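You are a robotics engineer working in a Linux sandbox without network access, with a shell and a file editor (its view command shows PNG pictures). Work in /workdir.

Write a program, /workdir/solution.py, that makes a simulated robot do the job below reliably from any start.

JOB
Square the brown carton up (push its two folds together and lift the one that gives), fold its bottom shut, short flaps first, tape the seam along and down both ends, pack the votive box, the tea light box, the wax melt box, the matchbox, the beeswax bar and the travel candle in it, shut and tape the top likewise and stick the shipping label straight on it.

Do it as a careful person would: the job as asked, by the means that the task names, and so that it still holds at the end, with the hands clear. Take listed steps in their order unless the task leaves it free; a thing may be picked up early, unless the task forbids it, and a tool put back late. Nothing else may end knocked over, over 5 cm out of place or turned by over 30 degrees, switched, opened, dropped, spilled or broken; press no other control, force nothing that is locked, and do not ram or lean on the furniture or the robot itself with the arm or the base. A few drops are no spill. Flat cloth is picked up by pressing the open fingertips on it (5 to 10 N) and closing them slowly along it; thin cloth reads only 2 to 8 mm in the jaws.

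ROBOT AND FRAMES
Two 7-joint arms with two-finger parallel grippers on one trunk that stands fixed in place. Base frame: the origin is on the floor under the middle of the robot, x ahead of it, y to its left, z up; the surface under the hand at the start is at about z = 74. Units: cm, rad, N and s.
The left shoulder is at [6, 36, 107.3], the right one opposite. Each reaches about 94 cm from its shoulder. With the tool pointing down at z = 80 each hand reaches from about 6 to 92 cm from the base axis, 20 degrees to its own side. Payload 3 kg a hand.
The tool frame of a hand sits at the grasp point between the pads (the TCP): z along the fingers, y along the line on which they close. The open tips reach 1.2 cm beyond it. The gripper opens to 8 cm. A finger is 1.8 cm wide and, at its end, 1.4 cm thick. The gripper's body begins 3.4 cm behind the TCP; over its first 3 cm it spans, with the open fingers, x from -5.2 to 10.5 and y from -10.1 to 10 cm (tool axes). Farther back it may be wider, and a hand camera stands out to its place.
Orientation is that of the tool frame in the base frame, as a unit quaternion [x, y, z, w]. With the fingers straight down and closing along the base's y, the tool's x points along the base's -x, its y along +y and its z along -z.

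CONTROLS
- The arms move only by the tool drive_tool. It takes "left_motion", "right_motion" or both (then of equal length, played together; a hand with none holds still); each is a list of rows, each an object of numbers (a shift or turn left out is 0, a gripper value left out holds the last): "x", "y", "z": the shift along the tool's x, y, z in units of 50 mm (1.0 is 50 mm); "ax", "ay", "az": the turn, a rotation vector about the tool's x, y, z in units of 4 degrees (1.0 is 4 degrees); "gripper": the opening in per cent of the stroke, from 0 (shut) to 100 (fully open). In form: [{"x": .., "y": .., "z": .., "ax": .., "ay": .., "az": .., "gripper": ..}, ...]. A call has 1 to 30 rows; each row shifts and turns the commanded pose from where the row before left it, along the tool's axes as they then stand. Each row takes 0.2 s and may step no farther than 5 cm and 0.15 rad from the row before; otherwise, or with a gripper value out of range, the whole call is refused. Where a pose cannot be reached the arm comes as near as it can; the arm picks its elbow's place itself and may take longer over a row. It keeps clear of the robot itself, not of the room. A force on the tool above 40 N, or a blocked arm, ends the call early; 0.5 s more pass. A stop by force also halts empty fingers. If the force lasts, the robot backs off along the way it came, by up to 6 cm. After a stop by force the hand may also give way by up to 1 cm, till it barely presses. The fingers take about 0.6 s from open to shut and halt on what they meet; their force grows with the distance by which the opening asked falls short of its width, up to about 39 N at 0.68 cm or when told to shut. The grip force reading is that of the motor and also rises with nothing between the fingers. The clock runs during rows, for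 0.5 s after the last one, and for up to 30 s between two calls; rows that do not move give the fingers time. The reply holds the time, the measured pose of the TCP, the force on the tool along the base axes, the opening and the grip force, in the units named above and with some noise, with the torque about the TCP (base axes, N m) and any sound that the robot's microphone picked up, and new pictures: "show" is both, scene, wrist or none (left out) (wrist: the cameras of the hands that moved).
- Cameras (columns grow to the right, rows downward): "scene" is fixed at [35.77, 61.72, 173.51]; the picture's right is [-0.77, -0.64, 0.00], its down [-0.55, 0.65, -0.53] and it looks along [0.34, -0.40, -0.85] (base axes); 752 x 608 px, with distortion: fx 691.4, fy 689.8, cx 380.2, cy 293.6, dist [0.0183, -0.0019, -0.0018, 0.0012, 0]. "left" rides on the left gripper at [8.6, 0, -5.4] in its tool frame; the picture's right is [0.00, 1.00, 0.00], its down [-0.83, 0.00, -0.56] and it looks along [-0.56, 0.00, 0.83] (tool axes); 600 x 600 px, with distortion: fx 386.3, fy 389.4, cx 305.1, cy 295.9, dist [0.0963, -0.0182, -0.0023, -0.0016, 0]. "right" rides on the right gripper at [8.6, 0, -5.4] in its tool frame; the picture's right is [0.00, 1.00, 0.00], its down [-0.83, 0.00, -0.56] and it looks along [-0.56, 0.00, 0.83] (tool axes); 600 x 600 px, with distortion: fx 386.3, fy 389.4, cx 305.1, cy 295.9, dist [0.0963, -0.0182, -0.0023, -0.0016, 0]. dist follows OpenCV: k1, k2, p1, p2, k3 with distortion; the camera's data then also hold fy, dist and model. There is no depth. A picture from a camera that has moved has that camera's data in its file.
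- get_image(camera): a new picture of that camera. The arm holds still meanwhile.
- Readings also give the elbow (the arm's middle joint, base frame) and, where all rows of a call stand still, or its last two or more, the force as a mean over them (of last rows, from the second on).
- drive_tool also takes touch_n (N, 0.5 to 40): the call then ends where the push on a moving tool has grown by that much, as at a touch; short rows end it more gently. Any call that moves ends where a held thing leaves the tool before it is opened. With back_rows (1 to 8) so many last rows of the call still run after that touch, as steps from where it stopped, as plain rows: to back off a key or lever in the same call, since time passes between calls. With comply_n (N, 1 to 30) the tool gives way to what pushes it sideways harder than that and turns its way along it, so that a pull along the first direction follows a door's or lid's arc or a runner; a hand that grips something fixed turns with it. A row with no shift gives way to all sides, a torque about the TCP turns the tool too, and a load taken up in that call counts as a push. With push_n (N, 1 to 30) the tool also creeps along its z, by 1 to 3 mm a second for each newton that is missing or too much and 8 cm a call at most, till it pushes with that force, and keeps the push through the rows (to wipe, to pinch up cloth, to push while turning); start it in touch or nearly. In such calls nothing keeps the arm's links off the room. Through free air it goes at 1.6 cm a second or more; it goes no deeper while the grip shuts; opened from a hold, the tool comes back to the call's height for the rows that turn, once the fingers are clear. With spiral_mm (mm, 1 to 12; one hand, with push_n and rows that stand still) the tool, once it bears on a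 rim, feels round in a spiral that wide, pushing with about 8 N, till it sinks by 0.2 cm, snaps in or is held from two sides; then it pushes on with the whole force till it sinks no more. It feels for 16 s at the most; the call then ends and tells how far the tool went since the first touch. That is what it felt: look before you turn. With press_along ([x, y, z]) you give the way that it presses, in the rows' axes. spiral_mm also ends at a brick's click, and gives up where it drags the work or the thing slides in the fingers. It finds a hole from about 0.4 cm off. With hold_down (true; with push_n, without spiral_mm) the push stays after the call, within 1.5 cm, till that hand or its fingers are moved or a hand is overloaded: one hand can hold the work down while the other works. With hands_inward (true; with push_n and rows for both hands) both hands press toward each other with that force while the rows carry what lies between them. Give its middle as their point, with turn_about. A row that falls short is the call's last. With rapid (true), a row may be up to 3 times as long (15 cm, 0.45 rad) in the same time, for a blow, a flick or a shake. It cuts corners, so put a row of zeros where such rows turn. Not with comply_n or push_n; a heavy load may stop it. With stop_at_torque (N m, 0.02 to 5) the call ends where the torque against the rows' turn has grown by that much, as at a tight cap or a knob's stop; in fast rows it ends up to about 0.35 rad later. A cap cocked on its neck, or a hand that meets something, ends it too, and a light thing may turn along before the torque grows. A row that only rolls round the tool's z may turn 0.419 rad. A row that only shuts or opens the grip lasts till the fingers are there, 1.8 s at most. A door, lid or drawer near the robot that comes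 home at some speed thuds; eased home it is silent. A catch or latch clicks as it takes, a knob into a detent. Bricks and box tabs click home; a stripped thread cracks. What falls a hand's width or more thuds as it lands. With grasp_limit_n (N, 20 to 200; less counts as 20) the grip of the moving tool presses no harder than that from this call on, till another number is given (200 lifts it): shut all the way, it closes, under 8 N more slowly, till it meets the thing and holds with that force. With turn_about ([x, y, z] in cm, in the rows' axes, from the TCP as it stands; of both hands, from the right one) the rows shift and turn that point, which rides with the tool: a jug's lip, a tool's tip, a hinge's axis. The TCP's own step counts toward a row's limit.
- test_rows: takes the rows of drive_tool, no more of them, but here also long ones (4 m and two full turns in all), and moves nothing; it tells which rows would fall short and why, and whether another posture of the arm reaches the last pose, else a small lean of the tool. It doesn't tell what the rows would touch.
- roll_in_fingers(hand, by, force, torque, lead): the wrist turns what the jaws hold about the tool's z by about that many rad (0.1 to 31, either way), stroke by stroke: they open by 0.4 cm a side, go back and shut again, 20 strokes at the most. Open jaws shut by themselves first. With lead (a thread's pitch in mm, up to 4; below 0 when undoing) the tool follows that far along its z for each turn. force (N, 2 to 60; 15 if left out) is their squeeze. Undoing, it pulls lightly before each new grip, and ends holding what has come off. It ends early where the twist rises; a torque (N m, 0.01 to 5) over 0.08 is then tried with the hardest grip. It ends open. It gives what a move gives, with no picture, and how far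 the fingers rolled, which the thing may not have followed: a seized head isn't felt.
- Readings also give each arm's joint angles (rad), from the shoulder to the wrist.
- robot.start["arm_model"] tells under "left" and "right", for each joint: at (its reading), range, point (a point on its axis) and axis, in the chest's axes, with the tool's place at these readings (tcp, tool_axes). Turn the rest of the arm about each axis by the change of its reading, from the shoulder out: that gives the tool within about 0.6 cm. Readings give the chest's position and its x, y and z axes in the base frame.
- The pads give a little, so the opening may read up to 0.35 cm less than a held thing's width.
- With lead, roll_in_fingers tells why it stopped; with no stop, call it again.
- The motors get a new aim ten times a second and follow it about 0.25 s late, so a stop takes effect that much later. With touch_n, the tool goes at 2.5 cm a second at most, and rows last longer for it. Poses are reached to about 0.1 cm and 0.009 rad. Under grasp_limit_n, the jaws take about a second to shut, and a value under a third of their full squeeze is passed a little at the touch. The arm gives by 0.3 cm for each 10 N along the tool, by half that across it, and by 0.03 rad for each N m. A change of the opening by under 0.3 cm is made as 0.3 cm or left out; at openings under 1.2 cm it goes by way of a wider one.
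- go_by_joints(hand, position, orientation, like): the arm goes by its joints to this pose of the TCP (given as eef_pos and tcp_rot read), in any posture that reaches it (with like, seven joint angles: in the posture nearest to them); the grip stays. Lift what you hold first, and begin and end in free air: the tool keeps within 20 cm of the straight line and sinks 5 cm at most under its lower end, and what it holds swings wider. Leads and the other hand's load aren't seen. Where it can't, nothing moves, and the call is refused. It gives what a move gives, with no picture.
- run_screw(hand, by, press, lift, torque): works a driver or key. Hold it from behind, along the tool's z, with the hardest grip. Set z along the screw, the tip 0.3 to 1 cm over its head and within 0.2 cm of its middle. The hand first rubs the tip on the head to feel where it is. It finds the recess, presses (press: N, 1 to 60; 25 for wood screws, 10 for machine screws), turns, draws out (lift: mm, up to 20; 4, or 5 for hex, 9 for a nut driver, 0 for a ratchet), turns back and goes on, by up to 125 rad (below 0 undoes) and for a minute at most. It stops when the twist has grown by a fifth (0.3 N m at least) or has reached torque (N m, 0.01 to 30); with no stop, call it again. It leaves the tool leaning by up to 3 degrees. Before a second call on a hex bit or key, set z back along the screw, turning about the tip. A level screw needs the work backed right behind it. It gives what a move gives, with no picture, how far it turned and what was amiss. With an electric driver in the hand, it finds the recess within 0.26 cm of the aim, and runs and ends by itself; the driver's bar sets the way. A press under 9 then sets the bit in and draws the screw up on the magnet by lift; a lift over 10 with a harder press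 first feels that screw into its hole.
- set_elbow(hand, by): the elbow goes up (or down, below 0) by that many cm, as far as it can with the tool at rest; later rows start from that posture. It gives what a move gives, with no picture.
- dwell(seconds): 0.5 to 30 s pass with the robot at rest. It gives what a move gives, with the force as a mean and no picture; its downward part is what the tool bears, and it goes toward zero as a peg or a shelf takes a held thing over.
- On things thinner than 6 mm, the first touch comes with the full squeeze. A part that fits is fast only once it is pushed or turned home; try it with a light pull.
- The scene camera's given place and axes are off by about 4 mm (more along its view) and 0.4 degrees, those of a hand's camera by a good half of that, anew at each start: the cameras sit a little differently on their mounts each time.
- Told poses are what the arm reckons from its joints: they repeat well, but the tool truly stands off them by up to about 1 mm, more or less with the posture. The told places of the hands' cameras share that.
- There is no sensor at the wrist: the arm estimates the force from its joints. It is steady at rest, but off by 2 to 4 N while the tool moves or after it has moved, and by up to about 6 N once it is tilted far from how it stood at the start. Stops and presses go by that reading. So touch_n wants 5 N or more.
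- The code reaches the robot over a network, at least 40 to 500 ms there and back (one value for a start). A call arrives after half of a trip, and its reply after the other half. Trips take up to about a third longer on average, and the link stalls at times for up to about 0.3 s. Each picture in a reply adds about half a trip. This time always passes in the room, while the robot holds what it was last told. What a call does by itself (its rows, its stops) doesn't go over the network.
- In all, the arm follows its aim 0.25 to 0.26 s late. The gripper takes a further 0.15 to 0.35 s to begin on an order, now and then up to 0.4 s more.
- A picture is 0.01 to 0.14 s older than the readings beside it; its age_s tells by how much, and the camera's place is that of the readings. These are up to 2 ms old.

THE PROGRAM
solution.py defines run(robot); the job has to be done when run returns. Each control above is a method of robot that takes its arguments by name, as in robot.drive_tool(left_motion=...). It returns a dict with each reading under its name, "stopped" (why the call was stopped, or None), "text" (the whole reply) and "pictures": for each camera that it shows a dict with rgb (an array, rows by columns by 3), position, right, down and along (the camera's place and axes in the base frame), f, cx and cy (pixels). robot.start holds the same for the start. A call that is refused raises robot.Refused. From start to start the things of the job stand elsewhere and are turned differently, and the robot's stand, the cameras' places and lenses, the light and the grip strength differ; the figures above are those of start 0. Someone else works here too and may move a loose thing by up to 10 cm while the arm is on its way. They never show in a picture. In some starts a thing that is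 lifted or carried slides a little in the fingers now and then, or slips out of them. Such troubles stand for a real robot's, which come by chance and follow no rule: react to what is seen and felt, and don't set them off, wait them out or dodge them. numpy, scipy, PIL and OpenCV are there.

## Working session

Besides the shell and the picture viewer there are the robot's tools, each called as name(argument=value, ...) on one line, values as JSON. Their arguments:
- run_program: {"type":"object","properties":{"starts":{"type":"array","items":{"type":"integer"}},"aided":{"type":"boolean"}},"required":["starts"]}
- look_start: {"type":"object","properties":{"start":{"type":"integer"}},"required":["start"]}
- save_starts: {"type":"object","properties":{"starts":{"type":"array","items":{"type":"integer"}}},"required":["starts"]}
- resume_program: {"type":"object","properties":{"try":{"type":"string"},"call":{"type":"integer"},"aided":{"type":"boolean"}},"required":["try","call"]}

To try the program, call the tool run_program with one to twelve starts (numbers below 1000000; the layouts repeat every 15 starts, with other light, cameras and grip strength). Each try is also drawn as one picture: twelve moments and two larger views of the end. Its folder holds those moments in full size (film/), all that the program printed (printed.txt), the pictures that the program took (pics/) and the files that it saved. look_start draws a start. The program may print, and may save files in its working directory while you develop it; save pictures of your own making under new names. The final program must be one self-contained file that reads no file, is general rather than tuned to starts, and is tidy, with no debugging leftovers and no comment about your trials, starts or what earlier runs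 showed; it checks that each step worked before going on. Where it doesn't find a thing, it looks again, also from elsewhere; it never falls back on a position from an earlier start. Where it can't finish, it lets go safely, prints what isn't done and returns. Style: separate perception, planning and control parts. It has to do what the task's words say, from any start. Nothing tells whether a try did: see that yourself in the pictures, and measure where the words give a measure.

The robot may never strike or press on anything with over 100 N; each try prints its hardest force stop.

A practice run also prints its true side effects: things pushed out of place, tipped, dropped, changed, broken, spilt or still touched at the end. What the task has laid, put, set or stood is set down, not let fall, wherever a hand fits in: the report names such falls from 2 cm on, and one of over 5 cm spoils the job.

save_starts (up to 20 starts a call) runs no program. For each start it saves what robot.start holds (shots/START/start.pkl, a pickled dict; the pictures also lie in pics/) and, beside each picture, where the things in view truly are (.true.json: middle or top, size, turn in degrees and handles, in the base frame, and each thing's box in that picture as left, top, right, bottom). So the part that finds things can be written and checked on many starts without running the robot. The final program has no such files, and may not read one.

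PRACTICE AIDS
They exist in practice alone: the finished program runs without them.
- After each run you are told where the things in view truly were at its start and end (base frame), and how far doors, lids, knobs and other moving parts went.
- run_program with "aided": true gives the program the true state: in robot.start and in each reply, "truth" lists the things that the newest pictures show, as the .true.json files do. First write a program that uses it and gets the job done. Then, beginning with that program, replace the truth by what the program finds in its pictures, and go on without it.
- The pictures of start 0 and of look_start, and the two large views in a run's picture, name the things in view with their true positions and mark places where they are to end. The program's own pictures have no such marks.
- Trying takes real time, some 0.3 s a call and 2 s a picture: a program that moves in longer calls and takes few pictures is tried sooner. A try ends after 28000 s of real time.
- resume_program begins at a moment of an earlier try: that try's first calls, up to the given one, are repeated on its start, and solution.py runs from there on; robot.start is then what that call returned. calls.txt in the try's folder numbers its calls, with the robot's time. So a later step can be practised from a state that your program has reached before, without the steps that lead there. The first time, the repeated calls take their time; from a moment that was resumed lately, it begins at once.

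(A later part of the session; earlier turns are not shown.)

```bash
cd /workdir/dev; sed -n 1,380p d_control.py
```

```text
from c_plan import *  #D
from b_see import reported_pose  #D
from dbg2 import *  #D


# ======================================================================================================================
# Control: pose-level moves on top of the robot's controls, and the skills that are made of them
# ======================================================================================================================

class Arms:
    """Both hands. `aim` is the pose that each was last told, from which the next rows start."""

    def __init__(self, robot):
        self.robot, self.reply, self.sounds = robot, robot.start, []
        self.aim = {hand: self.pose(hand) for hand in HANDS}

    def call(self, control, **arguments):
        """Call a control of the robot and note what the microphone picked up."""
        try:
            reply = getattr(self.robot, control)(**arguments)
        except self.robot.Refused as why:
            raise Stopped(f"{control} was refused: {why}") from why
        finally:  #D
            count(control)  #D
        jlog(reply)  #D
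        for line in reply["text"].splitlines():
            if line.startswith("heard:"):
                self.sounds += line[len("heard:"):].replace(",", " ").split()
        return reply

    def pose(self, hand):
        return reported_pose(self.reply, hand)

    def force(self, hand):
        return np.array(self.reply[hand + "_force"], float)

    def torque(self, hand):
        return np.array(self.reply[hand + "_torque"], float)

    def jaw(self, hand):
        return self.reply[hand + "_gripper_width"]

    def grip_force(self, hand):
        return self.reply[hand + "_finger_force"]

    def heard(self):
        """The sounds since this was last asked."""
        sounds, self.sounds = self.sounds, []
        return sounds

    def picture(self, hand):
        """A new picture, together with the latest readings."""
        return {**self.reply, **self.call("get_image", camera=hand)}

    def forget_aim(self, hand):
        self.aim[hand] = self.pose(hand)

    def _rows(self, hand, poses):
        rows, last = [], self.aim[hand]
        for pose in poses:
            shift = last.local(pose.p) / 5
            spin = Rotation.from_matrix(last.R.T @ pose.R).as_rotvec() / math.radians(4)
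            row = dict(zip(("x", "y", "z", "ax", "ay", "az"), map(float, np.r_[shift, spin])))
            if pose.jaw is not None:
                row["gripper"] = float(np.clip(pose.jaw * 12.5, 0, 100))
            rows.append(row)
            last = pose
        return rows

    def _fill(self, ways, step, turn):
        """Subdivide the hands' waypoints alike, so that no row is longer than asked."""
        filled, last = {hand: [] for hand in ways}, dict(self.aim)
        for k in range(max(map(len, ways.values()))):
            goal = {hand: way[min(k, len(way) - 1)] for hand, way in ways.items()}
            rows = max(math.ceil(max(np.linalg.norm(goal[h].p - last[h].p) / step,
                                     turn_between(last[h].R, goal[h].R) / turn, 1) - 1e-6) for h in ways)
            for hand in ways:
                filled[hand] += [between(last[hand], goal[hand], (i + 1) / rows) for i in range(rows)]
            last = goal
        return filled

    def follow(self, ways, step=4.0, turn=7.5, **options):
        """Drive each hand through its waypoints; gives why that ended early, or None."""
        ways = self._fill(ways, step, turn)
        for first in range(0, max(map(len, ways.values())), 30):
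            part = {hand: way[first:first + 30] for hand, way in ways.items()}
            self.reply = self.call("drive_tool", **{h + "_motion": self._rows(h, w) for h, w in part.items()}, **options)
            why = self.reply["stopped"] or next((line for line in self.reply["text"].splitlines() if "out of reach" in line), None)
            for hand, way in part.items():
                self.aim[hand] = self.pose(hand) if why or "push_n" in options else way[-1].opened(None)
            if why:
                note(self, why)  #D
                return why
        return None

    def drive(self, ways, **options):
        """As follow, where an early end is a failure."""
        why = self.follow(ways, **options)
        if why:
            raise Stopped(why)

    def move(self, hand, *poses, **options):
        self.drive({hand: list(poses)}, **options)

    def shift(self, hand, by, **options):
        self.move(hand, self.aim[hand].shifted(by), **options)

    def press(self, hand, poses, force, toward, **options):
        """Follow the poses while pushing in a base-frame direction."""
        along = [float(v) for v in self.aim[hand].R.T @ unit(toward)]
        self.move(hand, *poses, push_n=force, press_along=along, **options)

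    def ease(self, hand, pose, slack):
        """Go gently to a pose. A touch on the way is a failure, unless the hand is within `slack` of it by then."""
        why = self.follow({hand: [pose]}, step=0.5, touch_n=10)
        if why and self.aim[hand].apart(pose, 3) > slack:
            raise Stopped(why)

    def travel(self, ways, **options):
        """A move through free air that ends exactly at its goals."""
        self.drive(ways, **options)
        for hand in ways:
            self.forget_aim(hand)
        off = {hand: way[-1:] for hand, way in ways.items() if way[-1].apart(self.aim[hand]) > 0.2}
        if off:
            self.drive(off)
        for hand, way in ways.items():
            if way[-1].apart(self.pose(hand)) > 1:
                self.forget_aim(hand)
                raise Stopped(f"the {hand} hand does not reach {np.round(way[-1].p)}")

    def swing(self, ways, **options):
        """As travel, with the wrists turning toward the first waypoints the way that they can."""
        self.travel({hand: swing_over(hand, self.aim[hand], way[0]) + way[1:] for hand, way in ways.items()}, **options)

    def reaches(self, hand, poses):
        """Whether the arm could go through these poses from its present posture."""
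        return "fall short" not in self.call("test_rows", **{hand + "_motion": self._rows(hand, poses)})["text"]

    def _go_by_joints(self, hand, pose, posture):
        try:
            self.reply = self.call("go_by_joints", hand=hand, position=pose.p.tolist(),
                                   orientation=Rotation.from_matrix(pose.R).as_quat().tolist(), like=np.radians(posture).tolist())
        except Stopped as why:
            note(self, why)  #D
            return self.swing({hand: [pose]})
        self.forget_aim(hand)
        if self.reply["stopped"]:
            raise Stopped(self.reply["stopped"])

    def jump(self, hand, pose, posture=None):
        """Take the empty hand through high, free air to a pose, and the arm to a posture: a plain one if none is given.

        A twisted arm swings wide as it unwinds, so it does that on its own side.
        """
        if posture is None and np.degrees(np.abs(self.reply[hand + "_joint angles"]))[[2, 4]].max() > 75:
            say("~", end="")  #D
            self.follow({hand: [Pose(PARK[hand].p, self.aim[hand].R)]})
            self._go_by_joints(hand, PARK[hand], plain_posture(hand, PARK[hand]))
        self._go_by_joints(hand, pose, posture or plain_posture(hand, pose))
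        if pose.jaw is not None and abs(self.jaw(hand) - pose.jaw) > 0.5:
            self.set_jaw(hand, pose.jaw)

    def set_jaw(self, hand, width, **options):
        self.follow({hand: [self.aim[hand].opened(width)]}, **options)

    def rise(self, height, hands=HANDS):
        """Lift the hands that are below that height, and draw them in a little if they are stretched out."""
        ways = {}
        for hand in hands:
            if self.aim[hand].p[2] < height - 1:
                ways[hand] = [within_reach(hand, self.aim[hand].at_height(height), 3)]
        why = ways and self.follow(ways)
        if why and self.reply["stopped"]:
            raise Stopped(why)


def drag_flat_carton(arms, carton, by):
    """Slide the flat carton under the open fingertips of the left hand."""
    pose = Pose(carton.middle * [1, 1, 0] + (TABLE + 1.3 + TIP) * Z, tool_axes(-Z, -carton.axis), 8)
    arms.swing({LEFT: [pose.shifted(15 * Z), pose.shifted(0.5 * Z)]})
    arms.press(LEFT, [arms.aim[LEFT]] * 8, 14, -Z)
    arms.press(LEFT, [arms.aim[LEFT].shifted(by)], 14, -Z, step=0.5)
    arms.shift(LEFT, 3 * Z, step=1)


def lower_to_folds(arms, fingers, across):
    left, right = fingers[LEFT].shifted(0.35 * across), fingers[RIGHT].shifted(-0.35 * across)
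    arms.travel({LEFT: [left.shifted(5.5 * Z)], RIGHT: [right.shifted(2 * Z)]})
    arms.ease(LEFT, left, 0.4)
    arms.drive({LEFT: [left], RIGHT: [right]}, step=0.4)


def open_folds(arms, carton, fingers, by):
    """Push the folds together, lift the right one, slide the carton `by`, and take its walls up to square."""
    axis, across = carton.axis, carton.across

    def raise_fold(start, end, force, step):
        way = [arms.aim[RIGHT].shifted(carton.fold(skew) - carton.fold(start)) for skew in sweep(start, end, step)]
        arms.press(RIGHT, way, force, across)
        if (arms.aim[RIGHT].p - way[-1].p) @ across > 3.5:
            raise Failed("the fold slipped off the fingers")

    def at_fold(skew):
        lane = (fingers[RIGHT].p - carton.hinge) @ axis
        return Pose(carton.fold(skew) + by + lane * axis - across + (0.6 - ramp(skew, 50, 80)) * Z, fingers[RIGHT].R)

    arms.drive({LEFT: [fingers[LEFT].shifted(-0.3 * across)], RIGHT: [fingers[RIGHT].shifted(1.3 * across)]}, step=0.5)
    skew = carton.skew
    if skew < 6:
        arms.press(RIGHT, [arms.aim[RIGHT]] * 12, 29, across)
        arms.press(RIGHT, [arms.aim[RIGHT].shifted(2 * Z)], 29, across, step=0.15)
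        skew = 8.5
    raise_fold(skew, max(skew + 2, 22), 16, 1)
    raise_fold(max(skew + 2, 22), 46, 9, 2)
    arms.shift(LEFT, 0.3 * Z, step=0.2)
    arms.drive({hand: [arms.aim[hand].shifted(by)] for hand in HANDS}, step=1)
    upright = arms.aim[LEFT]
    arms.move(LEFT, *[upright.turned(axis, -tilt, upright.at(-0.9, 0, TIP)).shifted(max(0, 1.8 * sin(tilt) - 0.25) * Z - 1.2 * sin(tilt) * across)
                      for tilt in sweep(0, 28, 4)])
    arms.move(RIGHT, *map(at_fold, sweep(50, 92, 2)))
    arms.move(RIGHT, *map(at_fold, sweep(92, 46, 3)))
    arms.drive({LEFT: [arms.aim[LEFT].shifted(2 * across + 6 * Z)], RIGHT: [arms.aim[RIGHT].shifted(6 * Z - 3 * across)]}, step=2)


def release_folds(arms, across):
    """Let the carton spring open between the hands, which would otherwise take it up with them."""
    arms.shift(RIGHT, -(1.5 + 0.4 * (arms.aim[RIGHT].p[2] - TABLE)) * across, step=0.5)


def set_creases(arms, carton, lane, confirm):
    """Take the raised fold far over to the left, so that the walls spring back to square."""
    across, brace = carton.across, brace_pose(carton).shifted(lane * carton.axis)
    carton = carton.shifted(lane * carton.axis - 0.2 * across)

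    def arc(start, end, sink):
        return [hook_pose(carton, skew, sink) for skew in sweep(start, end, 2.5)]

    def pressed(start, end, force):
        off = arms.aim[RIGHT].p - hook_pose(carton, start).p
        arms.press(RIGHT, [pose.shifted(off) for pose in arc(start, end, 0)], force, -Z)

    # The walls give at a touch, so the one fingertip first presses them down a little: then the other is sure to be under the fold.
    first = carton.skew - 9
    hook = hook_pose(carton, first, 0.4)
    arms.swing({LEFT: [brace.shifted(22 * Z + 3 * across), brace.shifted(8 * Z + 2 * across)],
                RIGHT: [hook.shifted(16 * Z - 1.5 * across), hook.shifted(10 * Z - 1.5 * across)]})
    confirm()
    arms.drive({LEFT: [brace.shifted(5.5 * Z + 2 * across)], RIGHT: [hook.shifted(4 * Z - 1.2 * across)]}, step=2)
    arms.ease(LEFT, brace.shifted(0.3 * Z + 1.5 * across), 0.6)
    arms.move(LEFT, brace, step=0.4)
    arms.move(RIGHT, hook.shifted(-1.2 * across), hook.shifted(-0.3 * across), step=0.5)
    arms.move(RIGHT, *[hook_pose(carton, skew, 0.4 - 0.3 * ramp(skew, first, first + 15)) for skew in sweep(first, 78, 2.5)])
    arms.press(RIGHT, [arms.aim[RIGHT]] * 6, 22, -Z)
    arms.shift(LEFT, 2.0 * across + 0.3 * Z, step=0.5)
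    pressed(78, 94, 22)
    summit = arms.aim[RIGHT].p[2] + SHORT * (1 - sin(94))
    arms.move(LEFT, *[arms.aim[LEFT].shifted(by) for by in (2 * across + 6 * Z, 12 * across + 14 * Z, 24 * across + 26 * Z - 6 * X)])
    # Unbraced, the carton may slide under the push; how far the fold has sunk tells how far it has really gone over.
    for _ in range(5):
        pressed(94, 100, 22)
        sunk = summit - arms.aim[RIGHT].p[2]
        say(f"sunk{sunk:.2f}")  #D
        if sunk > 0.3:
            break
    else:
        raise Failed("the carton slides instead of folding over")
    skew = min(90 + math.degrees(math.acos(1 - sunk / SHORT)), 118)
    say(f"slid{(arms.aim[RIGHT].p - hook_pose(carton, skew).p) @ across:.1f},{(arms.aim[RIGHT].p - hook_pose(carton, skew).p)[2]:.1f}")  #D
    off = arms.aim[RIGHT].p - hook_pose(carton, skew).p
    carton, high = carton.shifted(off @ across * across), max(off[2] - 0.2, 0)
    arms.move(RIGHT, *arc(skew, 120, 0.1 - high), *arc(120, 137, -high))
    arms.move(RIGHT, *arc(137, 110, -high), *arc(110, 95, -0.2 - high))
    arms.shift(RIGHT, Z - 2 * across, step=0.4)
    arms.shift(RIGHT, 5 * Z)


@contextlib.contextmanager
def carrying_carton(arms, hands, lowest):
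    """If a move with the carton fails, lower it till it bears on the table, where the hands can let go."""
    try:
        yield
    except Failed:
        drop = max(arms.aim[hands[0]].p[2] - lowest, 0)
        arms.follow({hand: [arms.aim[hand].shifted(-drop * Z)] for hand in hands}, step=0.5, touch_n=10)
        raise


def stand_up(arms, carton, station, confirm):
    """Pinch the upper bottom flap of the lying tube, let the tube hang from it, and stand it on its top flaps."""
    axis, across, e1, e2 = carton.axis, carton.across, station.R[:, 0], station.R[:, 1]
    crease = carton.fold(carton.skew) + LONG / 2 * across + CARD / 2 * Z - DEPTH / 2 * axis
    edge = crease - (FLAP - 1.8) * axis
    # The wrist cannot point the hand level in line with the forearm, only to its side.
    askew = rot(Y, np.clip(24 + bearing(axis) - bearing(edge - SHOULDER[RIGHT]), 0, 15))
    pinch = Pose(edge, tool_axes(axis, -across) @ askew, 5)
    arms.swing({RIGHT: [pinch.shifted(14 * Z - 9 * axis), pinch.shifted(-6 * axis)]})
    confirm()
    arms.move(RIGHT, pinch, step=1.5)
    arms.set_jaw(RIGHT, 0)
    crease = station.at(-SHORT / 2 * cos(carton.skew), -SHORT / 2, FLAP + DEPTH)
    stood = Pose(crease + (FLAP - 1.8) * Z - CARD / 2 * e2, tool_axes(-Z, -e1) @ askew)
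    hanging = stood.turned(e1, 3, crease)
    with carrying_carton(arms, [RIGHT], edge[2]):
        arms.shift(RIGHT, 16 * Z, step=2)
        arms.move(RIGHT, Pose(arms.aim[RIGHT].p, tool_axes(-Z, -across) @ askew), hanging.shifted(7.5 * Z), step=2, turn=6)
        arms.move(RIGHT, hanging.shifted(0.1 * Z), stood, step=0.8, turn=3)
    arms.set_jaw(RIGHT, 4)
    arms.shift(RIGHT, 8 * Z)


def fold_short_flaps(arms, carton, confirm):
    """Bend both short flaps far in, so that they stay nearly shut."""
    rim, (e1, e2, _) = carton.rim, carton.rim.R.T
    first = {LEFT: carton.flaps[FAR_FLAP] - 18, RIGHT: carton.flaps[NEAR_FLAP] - 18}

    def touch(hand, angle):
        end, tilt, yaw = (1, 14 * ramp(angle, 20, 90) - 2, 35) if hand == LEFT else (-1, 38, 30)
        R = rot(e2, end * tilt) @ tool_axes(-Z, end * (cos(yaw) * e2 + sin(yaw) * e1))
        return on_flap(rim.at(end * LONG / 2, -end * 0.8, -0.4), -end * e1, R, max(angle, first[hand]), 5.4 - ramp(angle, 10, 70))

    ready, start = {hand: touch(hand, first[hand]) for hand in HANDS}, min(first.values())
    aside = {LEFT: 18 * e2 - 3 * e1, RIGHT: -18 * e2}
    arms.swing({hand: [pose.shifted(8 * Z + aside[hand]), pose.shifted(6 * Z)] for hand, pose in ready.items()})
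    confirm()
    arms.drive({hand: [pose] for hand, pose in ready.items()}, step=2)
    arms.drive({hand: [touch(hand, angle) for angle in (*sweep(start, 135, 5), *sweep(135, 55, 6))] for hand in HANDS})
    arms.drive({LEFT: [arms.aim[LEFT].shifted(12 * Z - 2 * e1)], RIGHT: [arms.aim[RIGHT].shifted(12 * Z - 12 * e1)]})


def shut_long_flaps(arms, carton, confirm):
    """Shut the long flaps and leave the left hand holding both down.

    They would jam on the corners of the short flaps, so the left hand keeps those flat till the right flap is over them.
    """
    rim, (e1, e2, _) = carton.rim, carton.rim.R.T
    left, right = carton.flaps[[LEFT_FLAP, RIGHT_FLAP]]
    hold = Pose.placing([0, 0, TIP], rim.at(0, 3.6, -0.3), rot(e1, -4) @ tool_axes(-Z, e2), 8)
    pinch = Pose(rim.at(-LONG / 2 + 0.7, -SHORT / 2 - CARD / 2, 6), tool_axes(e1, Z))

    def rolled(angle):
        return pinch.turned(e1, -angle, rim.at(0, -SHORT / 2, 0))

    def straddle(angle, reach=4.2):
        out = -(reach if angle > 0 else FLAP) * sin(angle)
        touch = rim.at(-2, SHORT / 2 + CARD * cos(angle) + out, reach * cos(angle) + CARD * sin(angle))
        return Pose.placing([0, 0, TIP], touch - 4 * e2, rot(e2, 18) @ tool_axes(-Z, -e1), 8)

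    first = rolled(right).opened(4.5)
    arms.swing({LEFT: [hold.shifted(15 * Z)], RIGHT: [first.shifted(-9 * e1 + 10 * Z - 6 * e2), first.shifted(-7 * e1 + 3 * Z)]})
    confirm()
    if max(left, right) < 22:
        arms.move(LEFT, hold.shifted(4 * Z), hold, step=1.5)
    arms.move(RIGHT, first.shifted(-5 * e1), first, step=2)
    arms.set_jaw(RIGHT, 0)
    arms.move(RIGHT, *map(rolled, sweep(right, 50, 5)))
    ready = straddle(left).shifted(1.8 * e2)
    arms.move(LEFT, hold.shifted(12 * Z), ready.shifted(8 * Z))
    arms.move(RIGHT, *map(rolled, sweep(50, 73, 5)))
    arms.move(LEFT, ready, step=2)
    arms.move(LEFT, *map(straddle, sweep(left - 5, 72, 5)))
    arms.set_jaw(RIGHT, 1.6)
    arms.shift(RIGHT, -6 * e1, step=1.5)
    arms.move(LEFT, *map(straddle, (78, 85, 90)))
    level = Pose(arms.aim[RIGHT].p - 12 * e2 + 4 * Z, pinch.R)
    arms.move(RIGHT, level, Pose(level.p + 4 * e1 - 12 * e2 + 6 * Z, rot(e2, -40) @ tool_axes(-Z, -e2)))
    leaning = arms.aim[LEFT]
    arms.press(LEFT, [leaning.turned(e2, tilt - 18, leaning.at(0, 0, TIP)).shifted(0.9 * (abs(sin(tilt)) - sin(18)) * Z)
                      for tilt in sweep(18, -29, 4)], 12, -Z)
    arms.press(LEFT, [arms.aim[LEFT]] * 8, 25, -Z, hold_down=True)


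def hold_seam(arms, top):
    """Hold down long flaps that already lie shut."""
    e1, e2, _ = top.R.T
    hold = Pose.placing([0, 0, TIP], top.at(-2, 0, 0.2), rot(e2, -29) @ tool_axes(-Z, -e1), 8)
    arms.swing({LEFT: [hold.shifted(15 * Z), hold.shifted(3 * Z)]})
    arms.move(LEFT, hold, step=0.7)
    arms.press(LEFT, [arms.aim[LEFT]] * 8, 25, -Z, hold_down=True)
```

```bash
cd /workdir/dev; sed -n 381,720p d_control.py
```

```text
def hold_left_flap(arms, top):
    """Take the left hand off the seam and hold the carton down beside it."""
    e1, e2, _ = top.R.T
    side = Pose.placing([0.9, 0, TIP], top.at(0, 6.3, 0), rot(e1, -35) @ tool_axes(-Z, e2), 8)
    lifted = arms.aim[LEFT].shifted(4 * Z)
    arms.move(LEFT, lifted, step=0.7)
    arms.travel({LEFT: [lifted.shifted(14 * e2 + 2 * Z), side.shifted(10 * e2 + 6 * Z), side.shifted(3 * Z)]})
    arms.move(LEFT, side.shifted(0.2 * Z), step=0.7)
    arms.press(LEFT, [arms.aim[LEFT]] * 8, 22, -Z, hold_down=True)


def renew_hold(arms):
    """An overload of either hand ends the left hand's push on the carton."""
    if arms.force(LEFT)[2] < 14:
        say("renew")  #D
        arms.press(LEFT, [arms.aim[LEFT]] * 8, 23, -Z, hold_down=True)


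class Taping:
    """One strip from the gun in the right hand: up the far wall, along the seam toward the robot, down the near wall.

    The gun rips as tape pays out and snaps as it is cut. It twists in the jaws if pressed hard, so its pressure is
    set by how far the hand is told into the card, and it passes both corners with room to spare.
    """

    END, TAIL = LONG / 2 + CARD, 5.0
    START = END + ROLLER_RADIUS + 2.5, -TAIL - 0.2, 87

    def __init__(self, arms, top):
        self.arms, self.top, self.grip, self.handle, self.attached = arms, top, GUN_GRASP, arms.jaw(RIGHT), False
        self.e1, self.e2, self.free, self.snaps = top.R[:, 0], top.R[:, 1], 0.0, 0

    def gun(self, along, height, slope, twist=0):
        """The hand that has the roller at a place, or presses it toward the robot from there by a twist of the jaws."""
        hand = gun_frame(self.top.at(along, 0, height), -self.e1, slope) * self.grip
        return hand.turned(self.e2, twist, hand.p)

    def roller(self):
        return self.top.local((self.arms.pose(RIGHT) * self.grip.inverse()).p)

    def twisting(self):
        """The torque with which the far wall pushes the roller back."""
        return self.free - self.arms.torque(RIGHT) @ self.e2

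    def roll(self, *stations, **options):
        """Take the roller through places as for `gun`; gives whether tape paid out on the way."""
        self.arms.move(RIGHT, *[self.gun(*station) for station in stations], **options)
        return self.listen(*stations[-1][3:])

    def listen(self, twist=0):
        tlog(self, "")  #D
        sounds = [sound for sound in self.arms.heard() if sound in ("rip", "snap")]
        self.attached = sounds[-1] == "rip" if sounds else self.attached
        self.snaps += sounds.count("snap")
        if abs(self.arms.jaw(RIGHT) - self.handle) > 0.3 + twist / 20:
            raise Failed("the gun has turned in the fingers")
        return "rip" in sounds

    def approach(self):
        """Raise the gun about its heavy head, which would sag in the fingers if lifted level, and carry it low to the far wall."""
        arms, start = self.arms, self.gun(*self.START)
        low = carried_low(Pose(start.p - 4 * self.e2, rot(self.e1, -40) @ start.R), self.grip, 1.0)
        leaning = Pose(start.p - 4 * self.e2 - 5 * Z, low.R)
        arms.move(RIGHT, *gun_turn(arms.aim[RIGHT], low.R, self.grip, 0.3), step=2.5, turn=5)
        arms.travel({RIGHT: [beside(self.top, low), low, leaning, start]}, step=3.5)

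    def allow_for(self, slide):
        """Go on with the gun as it now sits in the fingers, unless that is too far off."""
        if abs(slide[0]) > 1.5 or abs(slide[3]) > 10:
            raise Failed("the gun has slid in the fingers")
        if abs(slide[0]) > 0.5 or abs(slide[3]) > 2.5:
            self.grip = gun_grip(slide)
            self.arms.travel({RIGHT: [self.gun(*self.START)]}, step=1.5)

    def finish(self):
        """Lay the rest of the strip; gives whether it is all in one piece."""
        self.along_seam()
        self.down_near_wall()
        whole = not self.snaps
        self.cut()
        return whole

    def up_far_wall(self):
        arms, wall, low = self.arms, self.END + ROLLER_RADIUS, -self.TAIL - 0.2
        self.roll((wall + 1.2, low, 87), step=0.7)
        self.free = arms.torque(RIGHT) @ self.e2
        for along in sweep(wall + 1.2, wall - 2.4, 0.3):
            if self.roll((along, low, 87)) or self.twisting() > 0.3:
                break
        else:
            raise Failed("the roller does not meet the far wall")
        say("|touch")  #D
        # Jaws bear more the farther they are twisted on the handle, which makes up for a weak grip.
        along, least = along - 1.0, np.clip(1.1 * (30 - arms.grip_force(RIGHT)), 0, 12)
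        for twist in (least, least + 2, least + 4):
            self.roll((along, low + 0.3 + (twist - least) / 12, 87, twist), step=0.3, turn=1.5)
            if self.attached:
                break
        self.roll((along, low + 1.2, 87, twist), step=0.4)
        self.snaps = 0
        if not self.roll((along, -0.7, 87, twist), (along, -0.1, 87), (along, ROLLER_RADIUS + 0.8, 87), step=0.5, turn=2):
            raise Failed("no tape was laid on the far wall")

    def over_far_corner(self):
        """Set the roller on the top, and give where. The gun may have slid and turned in the jaws on its way up the wall."""
        for clearance, landing in zip((0.8, 1.6, 2.4, 3.2, 4.0), self.END - np.array([1.0, 1.6, 2.2, 2.6, 3.0])):
            self.arms.move(RIGHT, *[self.gun(along, ROLLER_RADIUS + clearance, 87) for along in (self.roller()[0], landing + 0.2)], step=0.4)
            say(f"c{self.twisting():.1f}", end=" ")  #D
            if self.twisting() < 0.45:
                self.arms.follow({RIGHT: [self.gun(landing, ROLLER_RADIUS - 0.3, 87)]}, step=0.3, touch_n=12)
                self.listen()
                if self.twisting() < 0.55:
                    return landing
        raise Failed("the roller is caught on the far corner")

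    def along_seam(self):
        say("|top")  #D
        landing = self.over_far_corner()
        for along in landing - np.arange(0.3, 1.2, 0.2):
            height = self.roller()[2]
            self.roll((along, height - 0.3, 87), step=0.6)
            if self.roller()[2] > height - 0.15:
                break
        for along, slope in ((along - 0.8, 88), (5, 95)):
            self.roll((along, self.roller()[2] - 0.3, slope), step=0.6)
        # The roller now bears on the top, whose height is known: that tells where the handle really sits in the jaws.
        self.grip = self.grip.shifted((ROLLER_RADIUS - 0.05 - self.roller()[2]) * X)
        hold_left_flap(self.arms, self.top)
        height = ROLLER_RADIUS - 0.4
        if not self.roll((0, height, 80), (-5, height, 80), (1 - self.END, height, 70), step=0.6):
            raise Failed("no tape was laid along the seam")

    def down_near_wall(self):
        say("|near")  #D
        arms, clear, height = self.arms, -self.END - ROLLER_RADIUS - 1.0, ROLLER_RADIUS - 0.2
        self.roll((-self.END - 0.4, height, 68), (clear, height, 65), step=0.4)
        self.roll(*[(clear, 0.2, slope) for slope in sweep(65, 0, 5)], (clear, -0.5, 0))
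        for firmer in (0.15, 0.45, 0.75):
            free = arms.force(RIGHT) @ self.e1  #D
            arms.follow({RIGHT: [self.gun(clear + 2.6, -1.5, 0)]}, step=0.12, touch_n=9)
            self.listen()
            say(f"P{free - arms.force(RIGHT) @ self.e1:.0f}", end=" ")  #D
            if self.roller()[2] > -0.3:
                raise Failed("the roller is caught on the near corner")
            pressed = arms.aim[RIGHT].shifted(firmer * self.e1)
            arms.move(RIGHT, pressed.shifted(-0.4 * Z), pressed.shifted((-self.TAIL - self.roller()[2]) * Z), step=0.5)
            say(f"P{free - arms.force(RIGHT) @ self.e1:.0f}", end=" ")  #D
            if self.listen():
                return
            self.roll((clear, -self.TAIL, 0), (clear, -0.5, 0), step=1)
        raise Failed("no tape was laid on the near wall")

    def cut(self):
        """Tip the gun about its roller till the blade crosses the taut tape."""
        say("|cut")  #D
        arms = self.arms
        axle = (arms.aim[RIGHT] * self.grip.inverse()).p
        for turn in (30, 10, 10, 5, 5, 5, 5, 5):
            if not self.attached:
                break
            arms.move(RIGHT, *[arms.aim[RIGHT].turned(self.e2, angle, axle).shifted(-angle / 200 * Z) for angle in sweep(0, turn, 3)])
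            self.listen()
        if self.attached:
            raise Failed("the tape was not cut")
        arms.shift(RIGHT, -4 * self.e1, step=0.8)
        arms.forget_aim(RIGHT)


def take_gun(arms, grasp):
    arms.move(RIGHT, grasp.shifted(4 * Z), grasp.shifted(2 * Z), step=1.5)
    arms.ease(RIGHT, grasp, 0.35)
    arms.set_jaw(RIGHT, 0)
    if not 1.7 < arms.jaw(RIGHT) < 2.7:
        raise Failed("the fingers did not close on the gun's handle")


def return_gun(arms, place, grip, top):
    """Carry the gun round the right side of the carton to just over its place: low, and leaning to the side that it lies on."""
    hand = arms.aim[RIGHT].shifted(Z)
    clear = beside(top, hand.turned(top.R[:, 0], min(math.degrees(math.asin(-hand.R[2, 2])) - 45, 0), hand.p))
    way = gun_turn(gun_grasp(place, grip), clear.R, grip, 2)
    arms.travel({RIGHT: [clear, carried_low(between(clear, way[-1], 0.4), grip, 2), *way[::-1]]}, step=3.5, turn=6)


def slide_gun(arms, hand, way, pinched):
    """Take the gun along over the table, by its handle or with the open fingertips pressed on its roll."""
    arms.swing({hand: [within_reach(hand, way[0].shifted(height * Z), spare) for height, spare in ((26, 1.5), (14, 0.5), (4, 0))]})
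    arms.follow({hand: [way[0] if pinched else way[0].shifted(-0.5 * Z)]}, step=0.3, touch_n=9)
    if arms.pose(hand).p[2] > way[0].p[2] + 1:
        raise Failed("the fingers did not come down on the gun as it seemed to lie")
    if pinched:
        arms.set_jaw(hand, 0)
        arms.move(hand, *[pose.opened(None) for pose in way[1:]], step=0.8, turn=3)
        arms.set_jaw(hand, way[0].jaw)
    else:
        arms.press(hand, [arms.aim[hand]] * 8, 20, -Z)
        for first in range(1, len(way), 9):
            arms.press(hand, [pose.at_height(arms.aim[hand].p[2]) for pose in way[first:first + 9]], 20, -Z, step=0.8, turn=3)
    arms.move(hand, within_reach(hand, arms.aim[hand].shifted(7 * Z), 0), step=1.5)


def lay_gun_down(arms, grasp):
    arms.move(RIGHT, grasp.shifted(2.5 * Z), step=1)
    arms.follow({RIGHT: [grasp.shifted(-0.3 * Z)]}, step=0.3, touch_n=10)
    say(f"gun{arms.pose(RIGHT).p[2] - grasp.p[2]:.1f}")  #D
    arms.set_jaw(RIGHT, 6)
    arms.shift(RIGHT, 8 * Z)


def turn_over(arms, carton, station, confirm):
    """Clamp the long walls and roll the carton onto its taped bottom.

    Fingertips hold only where they lie nearly flat on the wall; a hand that is pitched down more merely backs it.
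    """
    depth, half = 8.4, SHORT / 2 + CARD
    start, end = carton.top.shifted(-(depth + 0.15) * Z), station.shifted((depth - 0.1) * Z)

    def hands(axle, roll, left_pitch, right_pitch, play=-0.6):
        e1, e2, upper = axle.R[:, 0], axle.R[:, 1], 0.9 * Z
        left, right = tool_axes(-e2, Z), rot(e2, roll) @ tool_axes(e2, -Z)
        return {hand: Pose.placing(upper @ R + [0, 0, TIP], axle.p + SIDE[hand] * (half + play) * e2 + upper, rot(e1, SIDE[hand] * pitch) @ R, jaw)
                for hand, R, pitch, jaw in ((LEFT, left, left_pitch, 0), (RIGHT, right, right_pitch, 8))}

    def ways(*stages):
        return {hand: [hands(*stage)[hand] for stage in stages] for hand in HANDS}

    for hand in HANDS:
        arms.jump(hand, Pose(start.at(-2, 23 * SIDE[hand], 24), DOWN if hand == LEFT else tool_axes(-Z, -Y)))
    arms.travel({hand: [pose.shifted(14 * Z), pose.shifted(5 * Z)] for hand, pose in hands(start, 0, 8, 42, 4).items()})
    confirm()
    arms.travel(ways((start, 0, 8, 42, 3)))
    arms.drive(ways((start, 0, 8, 42)), step=0.5)
    up, over = start.at_height(TABLE + 23), end.at_height(TABLE + 23)
    with carrying_carton(arms, HANDS, TABLE + 12):
        arms.drive(ways((up, 0, 8, 42)), step=1.5)
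        arms.drive(ways(*[(up, 0, 8, pitch) for pitch in sweep(42, 0, 4)], *[(up, 0, pitch, 0) for pitch in sweep(8, 25, 4)]))
        arms.drive(ways(*[(between(up, over, roll / 180), roll, 25, 0) for roll in sweep(0, 180, 5)], (over, 180, 25, 4), (over, 180, 25, 9)))
        arms.drive(ways((end.shifted(2 * Z), 180, 25, 9)), step=1.5)
    arms.drive(ways((end, 180, 25, 9)), step=0.4)
    arms.drive(ways((end, 180, 25, 9, 3)), step=0.6)
    arms.drive(ways((end.shifted(26 * Z), 180, 25, 25, 12)))


def flare_long_flaps(arms, carton, confirm):
    """Bend the long flaps far out, so that they stay clear of the hand that packs."""
    rim, (e1, e2, _) = carton.rim, carton.rim.R.T
    first = {LEFT: -max(carton.flaps[LEFT_FLAP], 3) - 10, RIGHT: -max(carton.flaps[RIGHT_FLAP], 3) - 10}

    def touch(hand, bend):
        side = SIDE[hand]
        R = rot(e1, -side * 15) @ tool_axes(-Z, side * e2)
        return on_flap(rim.at(0, side * (SHORT / 2 + CARD), 0), side * e2, R, max(bend, first[hand]), 6)

    ready = {hand: touch(hand, first[hand]) for hand in HANDS}
    arms.swing({hand: [pose.shifted(12 * Z + 8 * SIDE[hand] * e2), pose.shifted(5 * Z)] for hand, pose in ready.items()})
    confirm()
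    arms.drive({hand: [pose] for hand, pose in ready.items()}, step=1.5)
    arms.drive({hand: [touch(hand, bend) for bend in (*sweep(min(first.values()), 115, 5), *sweep(115, 50, 6))] for hand in HANDS})
    arms.drive({hand: [arms.aim[hand].shifted(10 * Z)] for hand in HANDS})


def holds(arms, name):
    return arms.jaw(LEFT) > min(SIZE[name]) - 0.5 and arms.grip_force(LEFT) > 5


def grasp_good(arms, name, grasp):
    """Close on the good from the hover, and lift it off the table."""
    arms.move(LEFT, grasp.backed(5), step=1.5)
    arms.ease(LEFT, grasp, 0.7)
    arms.set_jaw(LEFT, 0, grasp_limit_n=20)
    if not holds(arms, name) or arms.jaw(LEFT) > grasp.jaw - 0.5:
        raise Failed(f"the fingers did not close on the {name}")
    arms.shift(LEFT, 3 * Z + unit(SHOULDER[LEFT] - grasp.p), step=1)


def set_down(arms, name, goal, feel=True):
    """Lower the held good till it bears on what is under it, and let it go."""
    arms.travel({LEFT: [goal.at_height(min(arms.aim[LEFT].p[2], goal.p[2] + 4.5))]}, step=2)
    if not holds(arms, name):
        raise Failed(f"the {name} slipped out of the fingers")
    if not arms.follow({LEFT: [goal.shifted(0.5 * Z)]}, step=0.4, touch_n=10) and feel:
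        arms.follow({LEFT: [goal.shifted(-0.8 * Z)]}, step=0.12, touch_n=7)
    if arms.pose(LEFT).p[2] > goal.p[2] + 1.2:
        say(f"high{arms.pose(LEFT).p[2] - goal.p[2]:.1f}")  #D
        arms.press(LEFT, [arms.aim[LEFT]] * 12, 14, -Z)
    say(f"{name[:3]}{arms.pose(LEFT).p[2] - goal.p[2]:.1f}")  #D
    arms.set_jaw(LEFT, arms.jaw(LEFT) + 1.5)


def push_over(arms, hand, way, level):
    """Come down from a level behind a thing that stands on edge, and tip it over."""
    hover = within_reach(hand, way[0].shifted(5 * Z), 0)
    arms.swing({hand: [within_reach(hand, hover.at_height(max(level, hover.p[2])), 1.5), hover]})
    arms.ease(hand, way[0], 0.5)
    arms.follow({hand: way[1:]}, step=0.5, touch_n=12)
    arms.move(hand, within_reach(hand, arms.aim[hand].shifted(6 * Z), 0), step=1.5)


def push_aside(arms, floor):
    """Push the box just set down to the right wall, where the hand has no room to set it."""
    R = arms.aim[LEFT].R
    start, end = Pose(floor.at(0, 5.0, 4.2), R), Pose(floor.at(0, 1.2, 4.2), R)
    arms.move(LEFT, start.shifted(2.5 * Z).opened(0), start, step=1)
    arms.move(LEFT, end, step=0.5)
    arms.move(LEFT, end.shifted(floor.R[:, 1] + Z), end.shifted(floor.R[:, 1] + 5 * Z), step=1)


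def take_label(arms, label):
    """Pinch the label's free end and peel it off the feeder."""
    forward, pinch = label.R[:, 0], label_pinch(label)
    arms.travel({RIGHT: [pinch.shifted(-5 * forward - 0.5 * Z)]})
    arms.move(RIGHT, pinch.shifted(-0.5 * Z), pinch, step=1)
    arms.set_jaw(RIGHT, 0)
    rep(arms, "label")  #D
    arms.shift(RIGHT, -2 * forward + 2 * Z, step=0.4)
    arms.shift(RIGHT, -5 * forward + 14 * Z, step=1)


def stick_label(arms, place, lowest):
    """Set the label's far end on the carton, lay it down toward the robot, and slide the finger out from under it."""
    e1, first = place.R[:, 0], laying_pose(place, 58)
    arms.travel({RIGHT: [first.shifted(6 * Z).opened(0), first.shifted(Z)]}, step=2.5)
    arms.move(RIGHT, first, step=0.4)
    arms.move(RIGHT, *[laying_pose(place, slope) for slope in (*sweep(58, 30, 3), *sweep(30, lowest, 1.5), 14.5)])
    arms.move(RIGHT, *[arms.aim[RIGHT].shifted(0.25 * Z).opened(1.6)] * 2)
    arms.shift(RIGHT, -4.5 * e1, step=0.3)
    arms.shift(RIGHT, -3 * e1 + 8 * Z, step=1)


def smooth_label(arms, label):
    """Stroke the label down from end to end with the shut fingertips."""
    e1 = label.R[:, 0]
    start = Pose.placing([0.9, 0, TIP], label.at(LABEL_LENGTH / 2 - 1.5, -1, 0), rot(e1, 20) @ label_axes(e1, 90), 0)
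    arms.travel({RIGHT: [start.shifted(8 * Z), start.shifted(0.6 * Z)]})
    arms.press(RIGHT, [arms.aim[RIGHT]] * 6, 8, -Z)
    arms.press(RIGHT, [arms.aim[RIGHT].shifted((3 - LABEL_LENGTH) * e1)], 8, -Z, step=0.4)
    arms.shift(RIGHT, 6 * Z, step=1.5)
```

```bash
cd /workdir/dev; sed -n 1,300p e_job.py
```

```text
from d_control import *  #D
from b_see import *  #D


# ======================================================================================================================
# The job: look, plan, act, and check each step
# ======================================================================================================================

GOODS_LOOKS = [((56, 44, 120), (72, 44)), ((58, 22, 116), (78, 22)), ((58, 62, 116), (76, 60)),
               ((70, 46, 114), (78, 36)), ((44, 36, 114), (62, 36)), ((58, 12, 118), (72, -4))]
CARTON_LOOKS = [((54, 14, 122), (72, 7)), ((52, 28, 120), (70, 18)), ((58, 6, 118), (74, -4))]
TOOL_LOOKS = [((56, -26, 120), (74, -26)), ((60, -42, 114), (78, -38)), ((58, -12, 116), (76, -18)), ((48, -34, 114), (68, -30))]
LOOKS_BEHIND = {RIGHT: ((78, -18, 108), (80, 10)), LEFT: ((78, 38, 108), (82, 14))}
# Where the cameras go, ahead of a known carton and to its side, when it stands free and when the left hand is on it.
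FREE_LOOKS, HELD_LOOKS = ((-20, 22), (-24, 19), (-8, 28)), ((-4, 30), (4, 28), (-10, 32))


class Job:
    """What is known of the table, and the steps that change it."""

    def __init__(self, robot):
        self.arms = Arms(robot)
        self.white, self.goods, self.fallen, self.packed, self.carton_views, self.doubts = {}, {}, set(), [], [], []
        self.carton = self.gun = self.gun_place = self.gun_seat = self.gun_slid = self.feeder = self.station = self.table_end = None
        self.held = self.load = self.put_back = None
        self.carton_disturbed = self.gun_astray = False

    # Looking ----------------------------------------------------------------------------------------------------------

    def view(self, hand):
        reply = self.arms.picture(hand)
        view = View(reply, hand, self.white.get(hand))
        self.white[hand] = view.white
        keep(reply, hand, view)  #D
        return view

    def look(self, hand, eye, target):
        self.arms.rise(106, [hand])
        self.arms.jump(hand, eye_pose(eye, (*target, TABLE)[:3]))
        return self.view(hand)

    def park(self, hand):
        self.arms.rise(106, [hand])
        self.arms.jump(hand, PARK[hand])

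    def gun_parts(self):
        return [self.gun.carry(part) for part in GUN_PARTS] if self.gun else []

    def loose_parts(self):
        return self.gun_parts() + [pose.carry(good_shape(name)) for name, pose in self.goods.items()]

    def held_parts(self):
        return [self.arms.pose(LEFT).carry(self.load)] if self.held else []

    def lookalikes(self):
        """What has a colour like that of card, or hides it."""
        return self.gun_parts()[1:2] + self.held_parts() + [pose.carry(good_shape(name)) for name, pose in self.goods.items() if name in (CANDLE, BEESWAX)]

    def note_goods(self, view, aside=()):
        """Update the places of the goods that this view shows, and give their names. One in another's place is mistaken for it."""
        names = [name for name in SLOTS if name not in self.packed and name != self.held]
        found = find_goods(view, names, self.gun_parts() + self.carton_cover() + self.held_parts(), self.goods, aside, self.fallen)
        unseen = [pose for name, pose in self.goods.items() if name not in found]
        found = {name: pose for name, pose in found.items() if all(np.linalg.norm(pose.p - other.p) > 2.8 for other in unseen)}
        self.goods.update(found)
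        return set(found)

    def carton_cover(self):
        return self.carton.parts() if isinstance(self.carton, StandingCarton) else []

    def find_goods(self, names):
        missing = set(names)
        for eye, target in GOODS_LOOKS:
            missing -= self.note_goods(self.look(LEFT, eye, target))
            if not missing:
                return
        for name in missing:
            self.goods.pop(name, None)
        self.fallen |= missing
        raise Failed(f"the {' and the '.join(sorted(missing))} cannot be found")

    def find_gun(self, hands=HANDS):
        for hand, look in [(RIGHT, look) for look in TOOL_LOOKS] + [(hand, LOOKS_BEHIND[hand]) for hand in LOOKS_BEHIND if hand in hands]:
            gun, quality = fit_gun(self.look(hand, *look), self.gun, self.carton_cover())
            cmp_flat("red tape gun", gun, quality)  #D
            if hand == LEFT:
                self.park(LEFT)
            if quality > 0.55:
                self.gun = gun
                return
        raise OutOfReach("the tape gun cannot be found")

    def find_label(self):
        for eye, target in TOOL_LOOKS:
            label, quality = fit_label(self.look(RIGHT, eye, target))
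            cmp_flat("shipping label", label, quality)  #D
            if quality > 0.8:
                return label
        raise Failed("the label cannot be found")

    def find_carton(self, guess, offsets=FREE_LOOKS, hands=HANDS):
        """Fit the carton to views from both sides, and from other places if it does not fit."""
        standing = isinstance(guess, StandingCarton)
        middle = guess.rim.p if standing else guess.middle
        for x, y in offsets:
            eyes = {hand: (max(middle[0] + x, 40), np.clip(middle[1], 0, 16) + SIDE[hand] * y, max(middle[2] + 23, 112)) for hand in hands}
            views = [self.look(hand, eye, middle - 3 * Z) for hand, eye in eyes.items()]
            carton, quality = (fit_standing_carton(views, guess, self.lookalikes()) if standing
                               else fit_lying_carton(views, guess, self.lookalikes()))
            cmp_carton(carton, quality, views)  #D
            if quality > 0.5 and carton.values[0] > TABLE_EDGE:
                self.carton, self.carton_disturbed, self.carton_views = carton, False, views
                return carton
        raise Failed("the carton is not where or as it should be")

    def find_carton_and_goods(self, guess):
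        """As find_carton, and first see whether anybody has moved a good next to it."""
        self.note_goods(self.look(LEFT, *GOODS_LOOKS[0]), SLOTS)
        return self.find_carton(guess)

    def confirm_carton(self, hands=HANDS):
        """From just above the carton: has anybody moved it since it was looked at?"""
        share = agreement([self.view(hand) for hand in hands], self.carton.parts(), self.lookalikes())
        if share < 0.8: say(f"confirm {share:.2f}")  #D
        if share < 0.2:
            raise Failed("the carton has moved")

    # Trying again -----------------------------------------------------------------------------------------------------

    def let_go(self, hands=HANDS):
        """Put back what is held, and take the hands clear."""
        arms, put_back, self.put_back = self.arms, self.put_back, None
        for hand in hands:
            arms.forget_aim(hand)
        try:
            if put_back:
                put_back()
        except Failed as why:
            print(f"Could not put it back: {why}")
            failed(self)  #D
        self.fallen, self.held = self.fallen | {self.held}, None
        for hand in hands:
            if arms.aim[hand].p[2] < 105:
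                arms.set_jaw(hand, min(arms.jaw(hand) + 1.5, 8))
                arms.follow({hand: [arms.aim[hand].backed(4)]}, step=1)
        with contextlib.suppress(Stopped):
            arms.rise(108, hands)

    def persist(self, step, *arguments, tries=3, hands=HANDS):
        """Do a step that begins by looking and ends by checking, anew where it fails."""
        for _ in range(tries - 1):
            try:
                return step(*arguments)
            except Failed as why:
                if isinstance(why, OutOfReach) and hands != HANDS:
                    raise
                print(f"Trying again: {why}")
                failed(self)  #D
                self.let_go(hands)
        return step(*arguments)

    # The goods --------------------------------------------------------------------------------------------------------

    def free_level(self):
        """The height above which nothing on the left half of the table is in the way."""
        return max(np.vstack(self.carton.parts())[:, 2].max(), TABLE + SIZE[VOTIVE][2]) + 2.5

    def find_flat_goods(self, names):
        """Find the goods, and push over any that a fall has left on its end or its side."""
        self.find_goods(names)
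        for name in [name for name, good in self.goods.items() if tipped(good)]:
            say(f"tipped {name}")  #D
            obstacles = np.vstack([cloud(self.carton.parts()), goods_cloud(self.goods, name)])
            push_over(self.arms, LEFT, plan_laying_flat(name, self.goods.pop(name), obstacles, self.table_end), self.free_level() + 8)
            self.fallen.discard(name)
            self.find_goods([name])

    def check_goods(self, *needed):
        """From close by: are the goods where they were seen?"""
        before = dict(self.goods)
        seen = self.note_goods(self.view(LEFT), set(SLOTS) - set(needed))
        for name in needed: cmp_flat(name, self.goods[name] if name in seen else None, 0)  #D
        if any(n not in seen or tipped(self.goods[n]) for n in needed) or any(np.linalg.norm(self.goods[n].p - before[n].p) > 2.2 for n in seen & set(before)):
            raise Failed("the goods are not where they were seen")

    def pick(self, name, grip):
        """Hover over the good, look at it once more, and take it."""
        arms, good = self.arms, self.goods[name]
        hover = within_reach(LEFT, (good * grip).backed(8).opened(8), 0.5)
        high = within_reach(LEFT, hover.at_height(max(hover.p[2], self.free_level() + 4, 90)), 2)
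        arms.rise(high.p[2], [LEFT])
        arms.swing({LEFT: [high, hover]})
        self.check_goods(name)
        turn = 0 if name == CANDLE else wrap(self.goods[name].yaw - good.yaw, 90 if name == VOTIVE else 180)
        self.goods[name] = Pose.level(*self.goods[name].p, good.yaw + turn)
        grasp = self.goods[name] * grip
        self.held, self.load, self.put_back = name, grip.local(good_shape(name)), lambda: self.drop_off(grasp.opened(None))
        grasp_good(arms, name, grasp)

    def carry(self, goal):
        self.arms.travel({LEFT: carrying_way(self.arms.aim[LEFT], goal, self.load, self.free_level())}, step=3, turn=6)

    def drop_off(self, grasp):
        """Take the good that is in the fingers back to where it stood."""
        if holds(self.arms, self.held):
            if np.linalg.norm((self.arms.aim[LEFT].p - grasp.p)[:2]) > 4:
                self.carry(grasp)
            set_down(self.arms, self.held, grasp)

    def move_good(self, name, grip, place):
        self.pick(name, grip)
        goal = (place * grip).opened(None)
        self.carry(goal)
        self.check_goods()
        set_down(self.arms, name, goal)
        self.held, self.put_back, self.goods[name] = None, None, place
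        self.arms.move(LEFT, within_reach(LEFT, self.arms.aim[LEFT].backed(6), 0), step=1.5)

    def packing_obstacles(self):
        return cloud(self.carton_cover() or StandingCarton(True, *self.station.p[:2], 0, 90, 0, -58, 0, -58).parts())

    def plan_fetch(self, awkward):
        """The move of one good that brings those named nearer to being ready for packing."""
        present, reserved = cloud(self.carton.parts() + self.gun_parts()), self.packing_obstacles()
        if not self.carton_cover():
            brace = [brace_pose(self.carton).carry(box(*corners)) for corners in hand_boxes(0)[:3]]
            reserved = np.vstack([reserved, cloud(self.carton.shifted(4 * self.carton.across).parts() + brace)])
        return plan_fetch(awkward, self.goods, present, reserved, self.table_end)

    def lay_out_goods(self):
        """While the carton is still flat, fetch the goods that the hand could not get at once it stands."""
        for _ in range(8):
            hidden = hidden_goods(self.goods, self.packing_obstacles())
            fetch = hidden and self.plan_fetch(hidden)
            if not fetch:
                return
            try:
                self.move_good(*fetch)
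            except Failed as why:
                print(f"Trying again: {why}")
                failed(self)  #D
                self.let_go()
            self.find_flat_goods(SLOTS)

    def make_room(self, poses):
        """Fetch the goods away that are in the way of the shut left hand at these poses."""
        for name in list(self.goods):
            good = goods_cloud({name: self.goods[name]})
            fetch = min(hand_gap(pose, 0, good) for pose in poses) < 0.1 and self.plan_fetch([name])
            if fetch:
                say(f"room {name}")  #D
                self.move_good(*fetch)
                self.park(LEFT)

    def ready_grip(self, name):
        """The grip that takes the good for packing, once it or its neighbours have been moved to allow one."""
        for _ in range(5):
            self.find_flat_goods([name])
            merit, grip = packing_grip(name, self.goods[name], np.vstack([self.packing_obstacles(), goods_cloud(self.goods, name)]))
            if merit > 0:
                return grip
            fetch = self.plan_fetch([name])
            if not fetch:
                break
            self.move_good(*fetch)
        raise Failed(f"there is no way to take the {name}")

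    def pack_good(self, name):
        arms = self.arms
        if self.carton_disturbed:
            self.find_carton(self.carton)
            self.park(RIGHT)
        self.pick(name, self.ready_grip(name))
        goal = (slot_pose(self.carton, name) * grip_on(name, *SLOTS[name][2:])).opened(None)
        try:
            self.carry(goal)
            self.confirm_carton([LEFT])
            set_down(arms, name, goal, feel=name != TEA)
        except Failed as why:
            failed(self)  #D
            arms.forget_aim(LEFT)
            self.carton_disturbed, lost = True, "left the tool" in str(why) or not holds(arms, name)
            if not lost or np.linalg.norm((arms.aim[LEFT].p - goal.p)[:2]) > 20:
                raise
            print(f"The {name} has slipped out over the carton: {why}")
            arms.set_jaw(LEFT, 6)
        self.held, self.put_back = None, None
        arms.shift(LEFT, 3.7 * Z, step=1)
        if name == TEA and arms.aim[LEFT].p[2] < self.carton.rim.p[2]:
            self.carton_disturbed = True
            push_aside(arms, self.carton.floor)
        arms.rise(101, [LEFT])
        self.check_packed(name)

    def check_packed(self, name):
        """From above the carton: is the good in its place, or at least no longer on the table?"""
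        del self.goods[name]
        if not shows_good(self.view(LEFT), name, slot_pose(self.carton, name)):
            say(f"UNSEEN {name}")  #D
            if any(name in self.note_goods(self.look(LEFT, *look)) for look in GOODS_LOOKS):
```

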